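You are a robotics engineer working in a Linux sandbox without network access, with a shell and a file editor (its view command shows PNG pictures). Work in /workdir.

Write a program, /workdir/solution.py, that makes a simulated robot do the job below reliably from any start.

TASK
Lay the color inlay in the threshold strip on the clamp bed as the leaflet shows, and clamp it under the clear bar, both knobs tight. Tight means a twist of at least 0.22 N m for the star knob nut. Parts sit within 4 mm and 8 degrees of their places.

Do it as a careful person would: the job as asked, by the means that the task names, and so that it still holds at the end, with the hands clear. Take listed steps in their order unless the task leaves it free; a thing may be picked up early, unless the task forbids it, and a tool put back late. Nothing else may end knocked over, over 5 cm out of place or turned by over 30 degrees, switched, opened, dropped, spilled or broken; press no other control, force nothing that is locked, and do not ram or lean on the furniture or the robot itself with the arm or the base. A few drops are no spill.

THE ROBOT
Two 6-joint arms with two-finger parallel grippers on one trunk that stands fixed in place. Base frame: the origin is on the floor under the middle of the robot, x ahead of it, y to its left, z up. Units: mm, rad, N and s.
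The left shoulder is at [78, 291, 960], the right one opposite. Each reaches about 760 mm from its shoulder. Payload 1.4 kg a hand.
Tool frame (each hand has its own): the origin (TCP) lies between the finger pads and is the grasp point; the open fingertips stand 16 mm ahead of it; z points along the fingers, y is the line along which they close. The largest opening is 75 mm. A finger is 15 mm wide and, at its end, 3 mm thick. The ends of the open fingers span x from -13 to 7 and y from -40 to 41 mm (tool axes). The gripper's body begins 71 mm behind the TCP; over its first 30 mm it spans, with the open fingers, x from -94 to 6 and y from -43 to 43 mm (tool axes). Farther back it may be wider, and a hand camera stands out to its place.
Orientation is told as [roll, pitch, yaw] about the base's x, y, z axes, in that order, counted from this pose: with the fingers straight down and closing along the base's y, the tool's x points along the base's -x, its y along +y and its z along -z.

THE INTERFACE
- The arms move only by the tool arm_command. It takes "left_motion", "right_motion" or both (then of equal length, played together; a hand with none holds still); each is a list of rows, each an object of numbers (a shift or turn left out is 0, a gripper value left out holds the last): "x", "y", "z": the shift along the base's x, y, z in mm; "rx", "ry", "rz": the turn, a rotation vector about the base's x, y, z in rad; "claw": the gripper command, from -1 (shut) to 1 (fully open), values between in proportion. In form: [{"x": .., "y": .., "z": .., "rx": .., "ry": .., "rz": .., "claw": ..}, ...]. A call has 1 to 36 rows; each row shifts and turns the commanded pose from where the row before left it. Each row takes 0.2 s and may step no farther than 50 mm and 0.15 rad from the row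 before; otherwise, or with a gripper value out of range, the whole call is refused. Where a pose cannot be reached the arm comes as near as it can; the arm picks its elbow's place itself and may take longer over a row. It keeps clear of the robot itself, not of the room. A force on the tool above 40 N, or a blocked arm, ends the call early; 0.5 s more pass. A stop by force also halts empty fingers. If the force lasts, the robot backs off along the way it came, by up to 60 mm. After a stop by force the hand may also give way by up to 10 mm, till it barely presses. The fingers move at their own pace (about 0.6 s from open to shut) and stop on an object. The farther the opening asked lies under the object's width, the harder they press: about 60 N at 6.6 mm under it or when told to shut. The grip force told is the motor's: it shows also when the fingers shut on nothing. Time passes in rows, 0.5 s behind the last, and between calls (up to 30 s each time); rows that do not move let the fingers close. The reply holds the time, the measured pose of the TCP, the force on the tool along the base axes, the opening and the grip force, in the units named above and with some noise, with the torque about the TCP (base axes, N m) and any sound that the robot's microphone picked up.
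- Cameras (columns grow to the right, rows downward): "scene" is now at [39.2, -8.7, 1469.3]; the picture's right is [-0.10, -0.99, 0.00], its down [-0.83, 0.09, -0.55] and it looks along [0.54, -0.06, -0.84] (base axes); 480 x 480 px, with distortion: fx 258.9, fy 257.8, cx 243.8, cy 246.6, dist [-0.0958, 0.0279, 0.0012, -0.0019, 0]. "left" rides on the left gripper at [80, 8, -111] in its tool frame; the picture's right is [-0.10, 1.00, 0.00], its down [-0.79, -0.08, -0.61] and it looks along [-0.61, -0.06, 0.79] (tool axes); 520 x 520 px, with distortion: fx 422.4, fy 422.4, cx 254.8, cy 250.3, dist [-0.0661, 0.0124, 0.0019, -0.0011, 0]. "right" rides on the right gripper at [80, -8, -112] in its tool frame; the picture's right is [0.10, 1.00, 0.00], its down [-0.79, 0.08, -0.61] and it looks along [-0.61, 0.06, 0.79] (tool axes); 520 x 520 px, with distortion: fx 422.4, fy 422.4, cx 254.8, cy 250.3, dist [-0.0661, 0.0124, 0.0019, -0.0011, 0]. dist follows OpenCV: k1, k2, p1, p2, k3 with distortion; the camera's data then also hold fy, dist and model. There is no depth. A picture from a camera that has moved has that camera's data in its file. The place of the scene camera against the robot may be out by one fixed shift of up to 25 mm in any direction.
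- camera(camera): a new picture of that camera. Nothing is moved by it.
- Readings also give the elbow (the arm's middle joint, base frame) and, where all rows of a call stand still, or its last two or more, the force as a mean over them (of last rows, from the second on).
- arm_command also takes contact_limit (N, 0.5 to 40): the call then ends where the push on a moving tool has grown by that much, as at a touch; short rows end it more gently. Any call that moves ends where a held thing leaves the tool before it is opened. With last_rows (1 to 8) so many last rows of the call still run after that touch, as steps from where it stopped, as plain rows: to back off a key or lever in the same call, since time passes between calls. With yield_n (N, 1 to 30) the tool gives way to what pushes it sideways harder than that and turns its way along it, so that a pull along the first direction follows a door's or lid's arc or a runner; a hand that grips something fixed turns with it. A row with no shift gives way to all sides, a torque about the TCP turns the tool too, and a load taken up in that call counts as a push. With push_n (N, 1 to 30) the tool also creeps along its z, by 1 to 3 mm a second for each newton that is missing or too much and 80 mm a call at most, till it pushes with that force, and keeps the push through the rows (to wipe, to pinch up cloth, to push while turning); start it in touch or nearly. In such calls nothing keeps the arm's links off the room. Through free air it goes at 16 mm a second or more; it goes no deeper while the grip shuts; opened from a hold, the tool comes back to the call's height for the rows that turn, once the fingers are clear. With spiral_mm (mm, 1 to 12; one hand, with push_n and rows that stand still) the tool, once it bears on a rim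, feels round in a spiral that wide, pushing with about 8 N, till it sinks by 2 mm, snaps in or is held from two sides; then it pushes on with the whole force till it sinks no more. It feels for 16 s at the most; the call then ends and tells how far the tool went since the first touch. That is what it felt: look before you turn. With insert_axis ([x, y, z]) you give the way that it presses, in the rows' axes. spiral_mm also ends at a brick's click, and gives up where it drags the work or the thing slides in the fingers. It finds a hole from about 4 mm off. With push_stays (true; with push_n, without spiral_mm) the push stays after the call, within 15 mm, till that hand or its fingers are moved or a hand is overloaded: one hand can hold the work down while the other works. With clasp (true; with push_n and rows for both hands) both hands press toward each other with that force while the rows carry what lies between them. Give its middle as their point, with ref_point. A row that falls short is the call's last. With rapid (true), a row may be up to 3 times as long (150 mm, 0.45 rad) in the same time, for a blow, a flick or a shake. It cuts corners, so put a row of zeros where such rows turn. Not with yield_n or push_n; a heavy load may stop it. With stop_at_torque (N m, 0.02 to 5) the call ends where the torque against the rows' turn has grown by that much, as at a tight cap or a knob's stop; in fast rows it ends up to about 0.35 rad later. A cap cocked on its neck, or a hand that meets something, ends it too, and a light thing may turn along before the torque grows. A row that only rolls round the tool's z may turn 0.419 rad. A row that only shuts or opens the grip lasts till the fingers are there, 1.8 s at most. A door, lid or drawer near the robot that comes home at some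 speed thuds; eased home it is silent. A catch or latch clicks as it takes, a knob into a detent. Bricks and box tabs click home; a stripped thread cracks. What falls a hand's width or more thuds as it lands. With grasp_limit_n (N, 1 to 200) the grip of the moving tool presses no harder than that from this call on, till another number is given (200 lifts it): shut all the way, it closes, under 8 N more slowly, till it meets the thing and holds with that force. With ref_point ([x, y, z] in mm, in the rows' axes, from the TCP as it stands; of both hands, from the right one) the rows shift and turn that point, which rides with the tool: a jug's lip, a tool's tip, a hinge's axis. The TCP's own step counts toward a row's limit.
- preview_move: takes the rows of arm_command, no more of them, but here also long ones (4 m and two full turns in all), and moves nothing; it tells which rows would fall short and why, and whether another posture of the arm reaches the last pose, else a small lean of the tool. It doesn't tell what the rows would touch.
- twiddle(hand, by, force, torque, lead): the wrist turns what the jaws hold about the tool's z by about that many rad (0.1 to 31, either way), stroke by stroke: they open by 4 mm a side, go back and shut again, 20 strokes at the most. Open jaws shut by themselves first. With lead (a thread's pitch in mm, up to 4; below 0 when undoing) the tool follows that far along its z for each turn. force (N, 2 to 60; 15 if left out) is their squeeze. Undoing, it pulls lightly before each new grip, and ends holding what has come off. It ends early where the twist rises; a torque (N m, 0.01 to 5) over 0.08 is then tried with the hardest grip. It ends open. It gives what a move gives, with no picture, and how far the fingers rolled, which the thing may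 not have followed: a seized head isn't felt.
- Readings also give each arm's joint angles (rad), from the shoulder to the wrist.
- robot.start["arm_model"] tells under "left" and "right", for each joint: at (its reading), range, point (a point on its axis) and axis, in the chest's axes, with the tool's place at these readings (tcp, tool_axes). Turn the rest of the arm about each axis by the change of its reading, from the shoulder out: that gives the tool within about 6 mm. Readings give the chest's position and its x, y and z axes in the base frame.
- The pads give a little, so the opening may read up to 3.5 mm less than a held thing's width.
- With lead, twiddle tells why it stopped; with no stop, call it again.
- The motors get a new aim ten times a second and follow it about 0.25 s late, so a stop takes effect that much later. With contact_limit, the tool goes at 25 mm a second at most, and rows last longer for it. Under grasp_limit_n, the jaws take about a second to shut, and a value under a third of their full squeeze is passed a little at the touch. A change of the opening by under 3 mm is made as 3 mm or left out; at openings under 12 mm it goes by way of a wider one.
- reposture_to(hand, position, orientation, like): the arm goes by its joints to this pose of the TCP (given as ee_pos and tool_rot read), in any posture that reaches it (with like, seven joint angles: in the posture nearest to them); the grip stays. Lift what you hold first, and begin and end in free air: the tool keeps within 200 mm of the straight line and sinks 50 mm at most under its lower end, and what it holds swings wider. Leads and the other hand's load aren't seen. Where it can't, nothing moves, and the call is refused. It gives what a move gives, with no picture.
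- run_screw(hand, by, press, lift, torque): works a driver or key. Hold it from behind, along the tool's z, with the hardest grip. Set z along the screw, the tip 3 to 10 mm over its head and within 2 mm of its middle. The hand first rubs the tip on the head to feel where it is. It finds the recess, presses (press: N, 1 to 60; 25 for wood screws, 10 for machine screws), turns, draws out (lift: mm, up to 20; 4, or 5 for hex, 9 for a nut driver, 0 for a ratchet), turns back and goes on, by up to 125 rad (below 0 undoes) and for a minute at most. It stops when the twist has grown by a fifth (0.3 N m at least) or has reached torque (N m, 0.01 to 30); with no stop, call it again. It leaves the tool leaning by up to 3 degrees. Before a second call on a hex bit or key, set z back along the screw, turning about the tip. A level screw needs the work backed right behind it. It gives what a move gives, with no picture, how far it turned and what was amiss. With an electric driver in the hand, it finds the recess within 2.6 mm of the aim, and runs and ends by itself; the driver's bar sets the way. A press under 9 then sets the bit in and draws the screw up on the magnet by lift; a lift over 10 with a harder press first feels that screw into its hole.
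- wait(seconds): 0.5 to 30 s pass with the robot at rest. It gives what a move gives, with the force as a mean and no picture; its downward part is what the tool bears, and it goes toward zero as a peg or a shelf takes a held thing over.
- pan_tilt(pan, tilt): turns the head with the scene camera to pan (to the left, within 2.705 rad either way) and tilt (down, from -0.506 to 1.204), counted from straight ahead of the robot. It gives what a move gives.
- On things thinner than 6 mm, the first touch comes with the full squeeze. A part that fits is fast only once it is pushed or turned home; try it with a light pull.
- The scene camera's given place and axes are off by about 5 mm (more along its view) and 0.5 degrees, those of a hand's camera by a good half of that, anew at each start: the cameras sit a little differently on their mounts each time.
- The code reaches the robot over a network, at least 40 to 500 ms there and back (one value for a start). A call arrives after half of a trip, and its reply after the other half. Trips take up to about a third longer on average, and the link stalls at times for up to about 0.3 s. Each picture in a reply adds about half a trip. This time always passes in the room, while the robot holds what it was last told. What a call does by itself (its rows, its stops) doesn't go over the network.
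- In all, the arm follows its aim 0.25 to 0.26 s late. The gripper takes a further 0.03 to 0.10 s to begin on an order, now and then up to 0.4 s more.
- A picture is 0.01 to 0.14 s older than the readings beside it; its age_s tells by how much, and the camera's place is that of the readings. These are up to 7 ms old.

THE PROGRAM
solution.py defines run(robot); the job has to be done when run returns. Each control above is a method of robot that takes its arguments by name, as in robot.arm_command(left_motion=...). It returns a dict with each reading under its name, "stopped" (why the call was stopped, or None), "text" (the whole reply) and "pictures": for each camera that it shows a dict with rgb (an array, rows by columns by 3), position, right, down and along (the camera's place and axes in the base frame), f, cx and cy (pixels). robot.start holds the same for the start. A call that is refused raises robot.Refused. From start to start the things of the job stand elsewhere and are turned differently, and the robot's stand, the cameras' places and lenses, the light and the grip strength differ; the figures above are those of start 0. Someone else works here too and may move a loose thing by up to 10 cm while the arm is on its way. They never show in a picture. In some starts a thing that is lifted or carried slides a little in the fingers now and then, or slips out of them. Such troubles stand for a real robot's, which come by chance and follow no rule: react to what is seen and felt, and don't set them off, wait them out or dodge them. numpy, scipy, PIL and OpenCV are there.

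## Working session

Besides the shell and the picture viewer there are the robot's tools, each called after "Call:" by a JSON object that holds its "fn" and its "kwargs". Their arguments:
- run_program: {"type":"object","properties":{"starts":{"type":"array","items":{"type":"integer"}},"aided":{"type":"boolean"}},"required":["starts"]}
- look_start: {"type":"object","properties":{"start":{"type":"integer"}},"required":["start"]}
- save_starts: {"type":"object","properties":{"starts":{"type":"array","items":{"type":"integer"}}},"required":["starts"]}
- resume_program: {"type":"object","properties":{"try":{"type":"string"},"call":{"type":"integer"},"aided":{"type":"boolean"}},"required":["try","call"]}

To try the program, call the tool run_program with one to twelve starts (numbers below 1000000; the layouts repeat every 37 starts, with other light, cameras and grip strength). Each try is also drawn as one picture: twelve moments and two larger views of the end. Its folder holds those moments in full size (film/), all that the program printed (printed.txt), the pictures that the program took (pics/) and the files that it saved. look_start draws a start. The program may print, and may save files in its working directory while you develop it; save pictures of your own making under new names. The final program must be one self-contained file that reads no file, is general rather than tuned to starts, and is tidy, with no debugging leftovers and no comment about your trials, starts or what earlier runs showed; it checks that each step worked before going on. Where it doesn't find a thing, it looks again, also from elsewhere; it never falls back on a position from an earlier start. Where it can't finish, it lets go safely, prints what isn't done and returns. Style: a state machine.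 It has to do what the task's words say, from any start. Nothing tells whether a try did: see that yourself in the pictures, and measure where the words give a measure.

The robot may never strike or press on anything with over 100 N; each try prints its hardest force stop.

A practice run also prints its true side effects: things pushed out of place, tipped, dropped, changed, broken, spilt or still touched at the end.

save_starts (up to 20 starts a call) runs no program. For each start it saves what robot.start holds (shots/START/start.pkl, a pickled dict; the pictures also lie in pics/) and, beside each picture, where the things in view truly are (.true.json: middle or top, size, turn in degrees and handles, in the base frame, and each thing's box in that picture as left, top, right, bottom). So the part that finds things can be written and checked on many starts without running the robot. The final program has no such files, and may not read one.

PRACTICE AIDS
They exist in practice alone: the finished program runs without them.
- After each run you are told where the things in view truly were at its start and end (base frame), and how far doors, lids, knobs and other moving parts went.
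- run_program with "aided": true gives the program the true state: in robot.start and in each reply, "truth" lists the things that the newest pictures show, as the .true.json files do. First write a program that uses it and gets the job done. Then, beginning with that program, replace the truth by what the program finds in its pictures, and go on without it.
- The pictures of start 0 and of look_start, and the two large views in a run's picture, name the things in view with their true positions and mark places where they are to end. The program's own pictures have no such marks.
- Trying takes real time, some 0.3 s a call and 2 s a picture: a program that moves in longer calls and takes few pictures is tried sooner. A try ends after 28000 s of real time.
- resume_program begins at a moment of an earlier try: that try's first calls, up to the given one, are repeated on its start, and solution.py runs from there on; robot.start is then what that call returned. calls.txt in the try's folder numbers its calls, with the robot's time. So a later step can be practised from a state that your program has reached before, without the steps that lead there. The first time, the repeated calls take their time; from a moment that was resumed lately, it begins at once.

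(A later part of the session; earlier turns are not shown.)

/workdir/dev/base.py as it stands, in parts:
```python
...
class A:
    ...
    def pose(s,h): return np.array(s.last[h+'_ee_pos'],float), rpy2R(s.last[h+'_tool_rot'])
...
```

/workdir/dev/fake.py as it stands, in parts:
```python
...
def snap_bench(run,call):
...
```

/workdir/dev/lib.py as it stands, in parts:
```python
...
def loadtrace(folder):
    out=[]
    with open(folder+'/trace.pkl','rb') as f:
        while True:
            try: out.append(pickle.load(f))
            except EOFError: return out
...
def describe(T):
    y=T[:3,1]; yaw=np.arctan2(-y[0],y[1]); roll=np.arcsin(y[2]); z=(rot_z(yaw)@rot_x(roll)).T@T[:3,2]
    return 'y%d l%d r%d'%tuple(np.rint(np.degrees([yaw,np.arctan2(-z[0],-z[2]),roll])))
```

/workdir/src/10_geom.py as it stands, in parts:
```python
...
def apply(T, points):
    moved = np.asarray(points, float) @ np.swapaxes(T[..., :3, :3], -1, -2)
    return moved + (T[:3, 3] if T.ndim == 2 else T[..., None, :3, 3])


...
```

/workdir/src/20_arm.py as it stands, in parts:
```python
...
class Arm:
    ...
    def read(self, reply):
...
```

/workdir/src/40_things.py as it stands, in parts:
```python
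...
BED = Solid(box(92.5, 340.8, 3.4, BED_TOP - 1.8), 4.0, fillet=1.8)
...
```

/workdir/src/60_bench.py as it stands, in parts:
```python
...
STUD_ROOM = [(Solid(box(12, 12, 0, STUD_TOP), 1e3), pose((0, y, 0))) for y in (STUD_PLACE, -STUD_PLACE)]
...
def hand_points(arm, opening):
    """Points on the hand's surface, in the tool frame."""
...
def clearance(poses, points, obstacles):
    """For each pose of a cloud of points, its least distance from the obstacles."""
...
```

```bash
cd /workdir && cat > /tmp/u1.py <<'E'
exec(open('dev/fake.py').read())
for run,c0,c1 in (('053_start30',596,619),('053_start30',734,759),('053_start30',1743,1767),('053_start104',694,722),('053_start104',1008,1035),('053_start104',1082,1103),('053_start66',871,889)):
    b=snap_bench(run,c0)
    inl=[(s,t.T) for t in b.things if t.laid for s in t.kind.solids]
    print(run,c0)
    for d in loadtrace('runs/'+run):
        if c0<d['call']<c1 and d['tool'][2,3]<45 and d['tool'][0,3]>60:
            arm=b.arms[d['name']=='right']; P=hand_points(arm,d['opening']); T=d['tool']
            each=clearance(pose(apply(T,P)),np.zeros((1,3)),inl)
            print('  ',d['call'],d['name'],describe(T),T[:3,3],'inlay %.1f'%each.min(),P[each.argmin()],'bed %.1f'%clearance(T[None],P,[(BED,np.eye(4))])[0],'stud %.1f'%clearance(T[None],P,STUD_ROOM)[0],d['F'])
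E
python3 /tmp/u1.py
```

```text
053_start30 596
   602 left y-120 l0 r55 [163.3  91.9  27.3] inlay 12.1 [-95. -43. -95.] bed 12.8 stud 25.6 [-1.5  1.1  0.3]
   603 left y-120 l-1 r54 [162.   91.4  14.4] inlay 3.6 [-95. -43. -95.] bed 1.6 stud 24.9 [-1.   0.6  4.4]
   604 left y-120 l-1 r53 [156.7  91.1  14.6] inlay 6.1 [-95. -43. -95.] bed 3.8 stud 25.5 [2.6 0.1 2.8]
   605 left y-120 l-1 r51 [149.1  90.9  14.7] inlay 1.3 [-95. -43. -95.] bed 6.9 stud 23.4 [-4.3  1.6  5.7]
   606 left y-119 l-1 r49 [143.   92.3  12.8] inlay -2.8 [-94. -43. -71.] bed 7.9 stud 25.8 [ 5.9 -1.6  0.9]
   607 left y-117 l-2 r47 [139.8  96.8  12.4] inlay -1.6 [-94. -43. -71.] bed 9.3 stud 28.4 [ 6.7 -1.8  1.6]
   608 left y-117 l-2 r45 [131.2  98.6  10.4] inlay 0.2 [-71.8 -43.  -71. ] bed 9.8 stud 26.5 [ 4.5 -0.5  1.9]
   609 left y-119 l-1 r44 [128.9  98.9  14. ] inlay -0.6 [-94. -43. -71.] bed 13.3 stud 25.1 [11.4 -3.5 -0.2]
   610 left y-118 l-1 r42 [123.1 100.2  17.8] inlay 2.2 [-82.9 -43.  -71. ] bed 17.8 stud 27.1 [ 5.8 -0.9  1.3]
   611 left y-117 l-2 r40 [117.4 100.1  19.9] inlay 6.9 [-60.7 -43.  -71. ] bed 17.2 stud 32.4 [ 4.8 -0.6  2.7]
   612 left y-117 l-2 r39 [113.  100.   22.7] inlay 10.2 [-93. -25. -54.] bed 20.5 stud 29.2 [3.3 0.7 3.8]
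   613 left y-118 l-2 r37 [106.  100.   24.8] inlay 13.6 [-68.2 -25.  -54. ] bed 18.1 stud 23.9 [3.5 0.2 4.1]
   614 left y-118 l-3 r33 [93.6 99.9 22.6] inlay 11.0 [-61.6 -22.1 -47. ] bed 16.2 stud 18.2 [ 2.1 -0.2  5.1]
   615 left y-117 l-3 r33 [ 93.3 100.6  23.4] inlay 12.1 [-61.6 -22.1 -47. ] bed 15.9 stud 19.3 [-1.8  1.4 -0.3]
053_start30 734
   740 left y-120 l0 r55 [175.9 138.2  31.3] inlay 17.7 [-95. -43. -95.] bed 16.1 stud 28.8 [-0.1  0.4  0. ]
   741 left y-120 l0 r55 [172.1 134.8  26.5] inlay 14.1 [-95. -43. -95.] bed 12.3 stud 25.5 [ 0.3 -0.8 -0.6]
   742 left y-120 l0 r55 [173.6 135.   30.3] inlay 17.7 [-95. -43. -95.] bed 15.9 stud 28.9 [0.4 0.3 0. ]
   743 left y-119 l-1 r53 [169.5 136.4  12.7] inlay 5.6 [-95. -43. -95.] bed 3.1 stud 15.9 [-2.5  0.4  5. ]
   744 left y-119 l-1 r52 [163.9 136.2  12.6] inlay 6.2 [-95. -43. -95.] bed 3.4 stud 18.8 [1.5 0.8 3.8]
   745 left y-119 l-1 r50 [158.3 135.5  12.9] inlay 8.7 [-95. -43. -95.] bed 6.4 stud 19.3 [1.  1.1 4.3]
   746 left y-119 l-2 r46 [145.6 136.7   3.9] inlay 0.2 [-94. -43. -71.] bed 3.6 stud 18.3 [-2.2  3.3  2.1]
   747 left y-118 l-2 r46 [144.8 139.2   3.9] inlay 0.2 [-94. -43. -71.] bed 3.8 stud 18.5 [ 4.4 -0.7 -0.5]
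   748 left y-117 l-1 r45 [143.5 141.5   4.5] inlay -0.2 [-94. -43. -71.] bed 4.4 stud 19.6 [ 7.  -0.7 -0.6]
   749 left y-117 l-1 r44 [141.4 142.2   9.3] inlay -1.1 [-94. -43. -71.] bed 10.2 stud 19.5 [ 6.4 -0.5 -0.8]
   750 left y-117 l-1 r43 [138.1 144.1  14.2] inlay 5.6 [-82.9 -43.  -71. ] bed 14.9 stud 21.7 [ 6.8 -0.1 -0.4]
   751 left y-117 l-1 r42 [134.1 144.7  19.3] inlay 5.0 [-94. -43. -71.] bed 20.3 stud 23.5 [ 8.2 -1.2 -0.6]
   752 left y-117 l-1 r40 [129.5 144.1  22.9] inlay 9.1 [-82.9 -43.  -71. ] bed 24.8 stud 19.8 [5.5 0.9 1.7]
   753 left y-117 l0 r39 [126.1 145.3  25.3] inlay 12.7 [-71.8 -43.  -71. ] bed 22.5 stud 17.3 [6.8 0.4 1.2]
   754 left y-117 l-1 r38 [122.4 144.4  28.3] inlay 16.9 [-49.6 -43.  -71. ] bed 26.2 stud 16.7 [7.1 1.6 1.6]
   755 left y-117 l0 r38 [125.1 145.1  32. ] inlay 19.9 [-49.6 -43.  -71. ] bed 29.4 stud 19.6 [-6.1  2.6  0.5]
053_start30 1743
   1749 left y-120 l1 r55 [165.4  56.7  31.4] inlay 15.0 [-95. -43. -95.] bed 15.9 stud 34.7 [-1.2  0.5  0.5]
   1750 left y-119 l-1 r54 [161.1  57.2  13.5] inlay 3.0 [-95. -43. -95.] bed 0.9 stud 28.2 [-0.7  0.4  4.4]
   1751 left y-119 l-1 r53 [155.1  57.1  14.7] inlay 5.4 [-95. -43. -95.] bed 4.3 stud 33.3 [ 6.8 -2.2  1.2]
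   1752 left y-119 l-1 r51 [149.4  57.6  14.2] inlay 0.4 [-95. -43. -95.] bed 5.6 stud 34.3 [2.1 0.2 3.4]
   1753 left y-119 l-1 r50 [143.4  57.7  14.5] inlay -1.8 [-94. -43. -71.] bed 7.7 stud 35.4 [ 1.9 -0.6  2.2]
   1754 left y-118 l-1 r49 [140.2  60.4  15.3] inlay -1.5 [-94. -43. -71.] bed 9.5 stud 34.5 [ 6.3 -1.5  1.2]
   1755 left y-118 l-2 r47 [131.2  58.6  12.6] inlay -1.1 [-71.8 -43.  -71. ] bed 9.7 stud 37.0 [ 3.3 -0.8  2.2]
   1756 left y-117 l-2 r47 [129.5  60.   15.1] inlay -0.7 [-94. -43. -71.] bed 12.3 stud 36.7 [ 5.6 -1.9  0.9]
   1757 left y-117 l-2 r46 [126.   59.5  19.6] inlay -0.7 [-94. -43. -71.] bed 17.5 stud 37.3 [ 5.4 -1.5  1.7]
   1758 left y-117 l-3 r45 [118.9  53.4  23.6] inlay 4.6 [-71.8 -43.  -71. ] bed 18.1 stud 38.2 [ 3.9 -1.5  3.5]
   1759 left y-117 l-3 r44 [113.8  52.2  24.9] inlay 6.9 [-49.6 -43.  -71. ] bed 20.0 stud 39.4 [ 5.8 -2.3  2.4]
   1760 left y-117 l-3 r43 [108.3  50.9  26.6] inlay 9.2 [-38.4 -43.  -71. ] bed 17.5 stud 40.9 [ 5.  -2.   2.9]
   1761 left y-118 l-3 r41 [99.  50.1 26.6] inlay 9.6 [-70.  -22.1 -47. ] bed 18.1 stud 41.6 [ 1.9 -0.4  3.9]
   1762 left y-118 l-3 r40 [94.3 49.  25.4] inlay 9.3 [-61.6 -22.1 -47. ] bed 16.0 stud 42.9 [ 3.5 -1.   4.5]
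   1763 left y-117 l-4 r40 [95.8 48.3 28.1] inlay 11.8 [-61.6 -22.1 -47. ] bed 17.5 stud 43.5 [-0.6 -0.6  0.2]
053_start104 694
   700 left y-120 l0 r55 [164.5  98.2  28.5] inlay 12.6 [-95. -43. -95.] bed 13.1 stud 25.9 [-2.2  1.4  0.5]
   701 left y-120 l0 r55 [164.5  95.5  29.1] inlay 12.8 [-95. -43. -95.] bed 14.9 stud 27.9 [-7.7  2.4  1.5]
   702 left y-120 l0 r54 [162.2  97.2  13.7] inlay 2.5 [-95. -43. -95.] bed 0.5 stud 19.2 [-2.1  0.5  4.9]
   703 left y-120 l0 r53 [157.1  96.7  13.9] inlay 5.3 [-95. -43. -95.] bed 2.8 stud 19.8 [ 2.9 -0.7  3.1]
   704 left y-120 l-1 r51 [151.1  96.2  14.1] inlay 0.7 [-95. -43. -95.] bed 5.6 stud 21.9 [ 0.9 -0.1  3.7]
   705 left y-119 l-2 r49 [144.1  96.4  12. ] inlay -2.1 [-94. -43. -71.] bed 7.3 stud 25.2 [ 2.6 -0.7  1.5]
   706 left y-117 l-2 r48 [142.4  99.3  12.6] inlay -2.5 [-94. -43. -71.] bed 8.5 stud 26.7 [ 8.  -1.6  0.7]
   707 left y-117 l-2 r46 [134.5 102.7  11.5] inlay 0.3 [-82.9 -43.  -71. ] bed 10.5 stud 28.4 [ 3.1 -0.3  3. ]
   708 left y-118 l-1 r44 [130.6 101.4  11.1] inlay -0.7 [-94. -43. -71.] bed 10.2 stud 26.1 [ 6.4 -1.7 -0.2]
   709 left y-118 l-1 r43 [127.1 102.8  16.1] inlay -1.6 [-94. -43. -71.] bed 15.7 stud 23.4 [ 6.4 -1.9  1.9]
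   710 left y-118 l-1 r41 [120.6  99.6  19.4] inlay 4.3 [-71.8 -43.  -71. ] bed 15.7 stud 29.5 [ 4.5 -1.7  2.1]
   711 left y-118 l-2 r39 [113.7  95.7  20. ] inlay 7.2 [-93. -25. -54.] bed 17.6 stud 29.9 [ 3.9 -0.9  3. ]
   712 left y-118 l-2 r38 [108.3  94.9  21.4] inlay 9.7 [-76.5 -25.  -54. ] bed 17.6 stud 25.9 [ 3.4 -1.7  3. ]
   713 left y-119 l-2 r34 [93.6 94.4 14.5] inlay 4.9 [-70.  -22.1 -47. ] bed 9.0 stud 15.0 [0.7 0.6 3.3]
   714 left y-120 l-1 r33 [90.4 94.4 14.8] inlay 2.5 [-70.  -22.1 -47. ] bed 9.3 stud 13.0 [1.2 0.4 1.8]
   715 left y-120 l-1 r33 [91.6 94.4 15.6] inlay 2.9 [-70.  -22.1 -47. ] bed 9.8 stud 13.8 [-4.3  2.4  1.5]
053_start104 1008
   1014 left y-120 l0 r55 [167.4  95.6  30.5] inlay 16.9 [-95. -43. -95.] bed 16.3 stud 29.3 [-6.3  2.9  1.9]
   1015 left y-119 l-1 r54 [164.6  95.8  13.1] inlay 3.2 [-95. -43. -95.] bed 1.1 stud 21.1 [-2.1  1.2  4.4]
   1016 left y-119 l-1 r53 [159.8  94.6  13.8] inlay 5.7 [-95. -43. -95.] bed 3.1 stud 22.6 [ 4.2 -0.8  1.5]
   1017 left y-120 l-1 r51 [153.1  93.   14. ] inlay 3.8 [-95. -43. -95.] bed 5.9 stud 24.4 [1.8 0.6 3.8]
   1018 left y-119 l-1 r48 [145.1  95.1  10.6] inlay 0.0 [-94. -43. -71.] bed 6.4 stud 24.5 [ 3.  -0.1  3.1]
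   1019 left y-117 l-2 r47 [142.8  98.2   9.7] inlay -1.2 [-94. -43. -71.] bed 7.0 stud 25.8 [ 7.1 -2.8  0. ]
   1020 left y-117 l-2 r46 [139.1 100.6  11.8] inlay -0.3 [-94. -43. -71.] bed 10.5 stud 30.6 [ 7.6 -1.9  0.4]
   1021 left y-118 l-1 r44 [131.8 101.4   9.9] inlay 0.8 [-71.8 -43.  -71. ] bed 9.8 stud 28.2 [2.6 0.4 1.1]
   1022 left y-119 l0 r42 [128.5 101.3  12.3] inlay -1.4 [-94. -43. -71.] bed 12.5 stud 26.2 [2.7 0.7 3.5]
   1023 left y-118 l-1 r41 [123.4 103.3  12.8] inlay -1.7 [-94. -43. -71.] bed 14.4 stud 23.8 [ 5.3 -0.4  0.8]
   1024 left y-117 l-1 r40 [118.8 101.4  15.5] inlay 2.7 [-71.8 -43.  -71. ] bed 14.2 stud 28.7 [ 6.7 -1.3  0.8]
   1025 left y-118 l-1 r38 [112.9 100.6  19.9] inlay 7.9 [-93. -25. -54.] bed 18.2 stud 29.5 [ 4.6 -1.5  1.9]
   1026 left y-118 l-2 r36 [106.9 100.2  21.8] inlay 11.4 [-76.5 -25.  -54. ] bed 16.7 stud 25.3 [ 4.4 -0.6  2.3]
   1027 left y-118 l-3 r33 [96.6 98.9 20.3] inlay 10.0 [-70.  -22.1 -47. ] bed 15.1 stud 18.2 [ 2.6 -1.1  3.7]
   1028 left y-118 l-3 r33 [97.7 98.3 20.1] inlay 11.0 [-70.  -22.1 -47. ] bed 15.2 stud 19.2 [ 5.8 -2.2 -0.5]
053_start104 1082
   1087 right y-90 l0 r46 [ 174.1 -113.3   22.5] inlay 47.3 [-44. -43. -95.] bed 38.1 stud 43.3 [-2.7  0.   0.3]
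   1088 right y-90 l0 r45 [ 169.9 -114.    13.2] inlay 43.8 [-44. -43. -95.] bed 30.8 stud 40.8 [-1.8 -0.6  1.5]
   1089 right y-90 l0 r45 [ 172.9 -113.6   20.4] inlay 46.4 [-44. -43. -95.] bed 36.7 stud 42.8 [-0.7 -1.  -0.6]
   1090 right y-90 l0 r45 [ 171.3 -114.1   14.4] inlay 44.9 [-44. -43. -95.] bed 31.1 stud 41.5 [-1.2 -0.3 -0.5]
   1091 right y-90 l0 r45 [ 172.5 -114.1    4.7] inlay 37.9 [ -44.  -30. -120.] bed 27.0 stud 43.0 [-1.9 -0.1  2.9]
   1092 right y-90 l0 r44 [ 167.4 -114.5    5.2] inlay 38.0 [ -14.  -30. -120.] bed 23.3 stud 38.7 [3.4 0.4 1.3]
   1093 right y-90 l0 r44 [ 161.4 -115.2    6. ] inlay 35.9 [-44. -43. -95.] bed 25.2 stud 33.6 [1.7 0.1 0.9]
   1094 right y-90 l0 r43 [ 156.6 -116.1    8.2] inlay 31.2 [-44. -43. -95.] bed 28.1 stud 33.4 [2.9 1.2 0.4]
   1095 right y-90 l0 r42 [ 151.4 -116.8   10.1] inlay 27.3 [  7. -43. -95.] bed 23.4 stud 37.1 [ 2.5 -0.4  0.7]
   1096 right y-90 l0 r42 [ 147.4 -117.7   12.7] inlay 23.6 [  7. -43. -95.] bed 19.2 stud 38.3 [1.9 0.  0.6]
   1097 right y-90 l0 r41 [ 141.8 -118.4   16.1] inlay 26.6 [  7. -43. -95.] bed 20.9 stud 33.3 [ 1.9 -0.5 -0.1]
   1098 right y-90 l0 r41 [ 138.5 -118.3   19.7] inlay 28.5 [  7. -43. -95.] bed 25.1 stud 30.6 [ 2.3 -0.1  0.4]
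   1099 right y-90 l0 r40 [ 132.7 -117.5   22.5] inlay 24.8 [-38.4 -43.  -71. ] bed 28.5 stud 31.9 [1.2 0.2 1.5]
   1100 right y-90 l-1 r41 [ 133.  -117.7   23.6] inlay 25.0 [-38.4 -43.  -71. ] bed 29.4 stud 32.0 [-1.3  0.4 -0.4]
053_start66 871
   877 left y-105 l0 r55 [167.6 141.6  24.7] inlay 15.5 [-95. -43. -95.] bed 15.3 stud 22.3 [-1.7  0.9  0. ]
   878 left y-105 l0 r55 [168.7 141.3  24.2] inlay 16.3 [-95. -43. -95.] bed 16.1 stud 22.2 [-0.6  0.5  0.9]
   879 left y-105 l0 r55 [168.9 142.   23.6] inlay 16.8 [-95. -43. -95.] bed 16.4 stud 22.7 [-6.2  0.7  1.2]
   880 left y-105 l0 r55 [168.8 141.9  12.5] inlay 16.5 [-95. -43. -95.] bed 11.7 stud 20.0 [-0.4 -0.5  5.9]
   881 left y-105 l0 r53 [162.2 143.   13. ] inlay 10.3 [-95. -43. -95.] bed 9.6 stud 15.6 [ 2.4 -0.1  2.4]
   882 left y-105 l0 r51 [154.8 144.2  13.5] inlay 7.7 [-95. -43. -95.] bed 4.7 stud 21.1 [-0.8 -0.2  5.6]
   883 left y-104 l-1 r47 [142.4 147.5   5.1] inlay 6.6 [-95. -43. -95.] bed 2.1 stud 20.2 [0.8 0.2 2.8]
   884 left y-105 l-1 r47 [140.3 147.7   6.1] inlay 5.2 [-95. -43. -95.] bed 4.0 stud 18.9 [ 5.4 -0.4  1.1]
   885 left y-105 l0 r45 [136.  148.7   9. ] inlay 4.4 [-95. -43. -95.] bed 8.5 stud 15.9 [ 9.6 -2.1  0.7]
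   886 left y-105 l0 r46 [137.4 148.4   9.7] inlay 4.1 [-95. -43. -95.] bed 8.4 stud 16.7 [-1.5  0.4  0.7]
```

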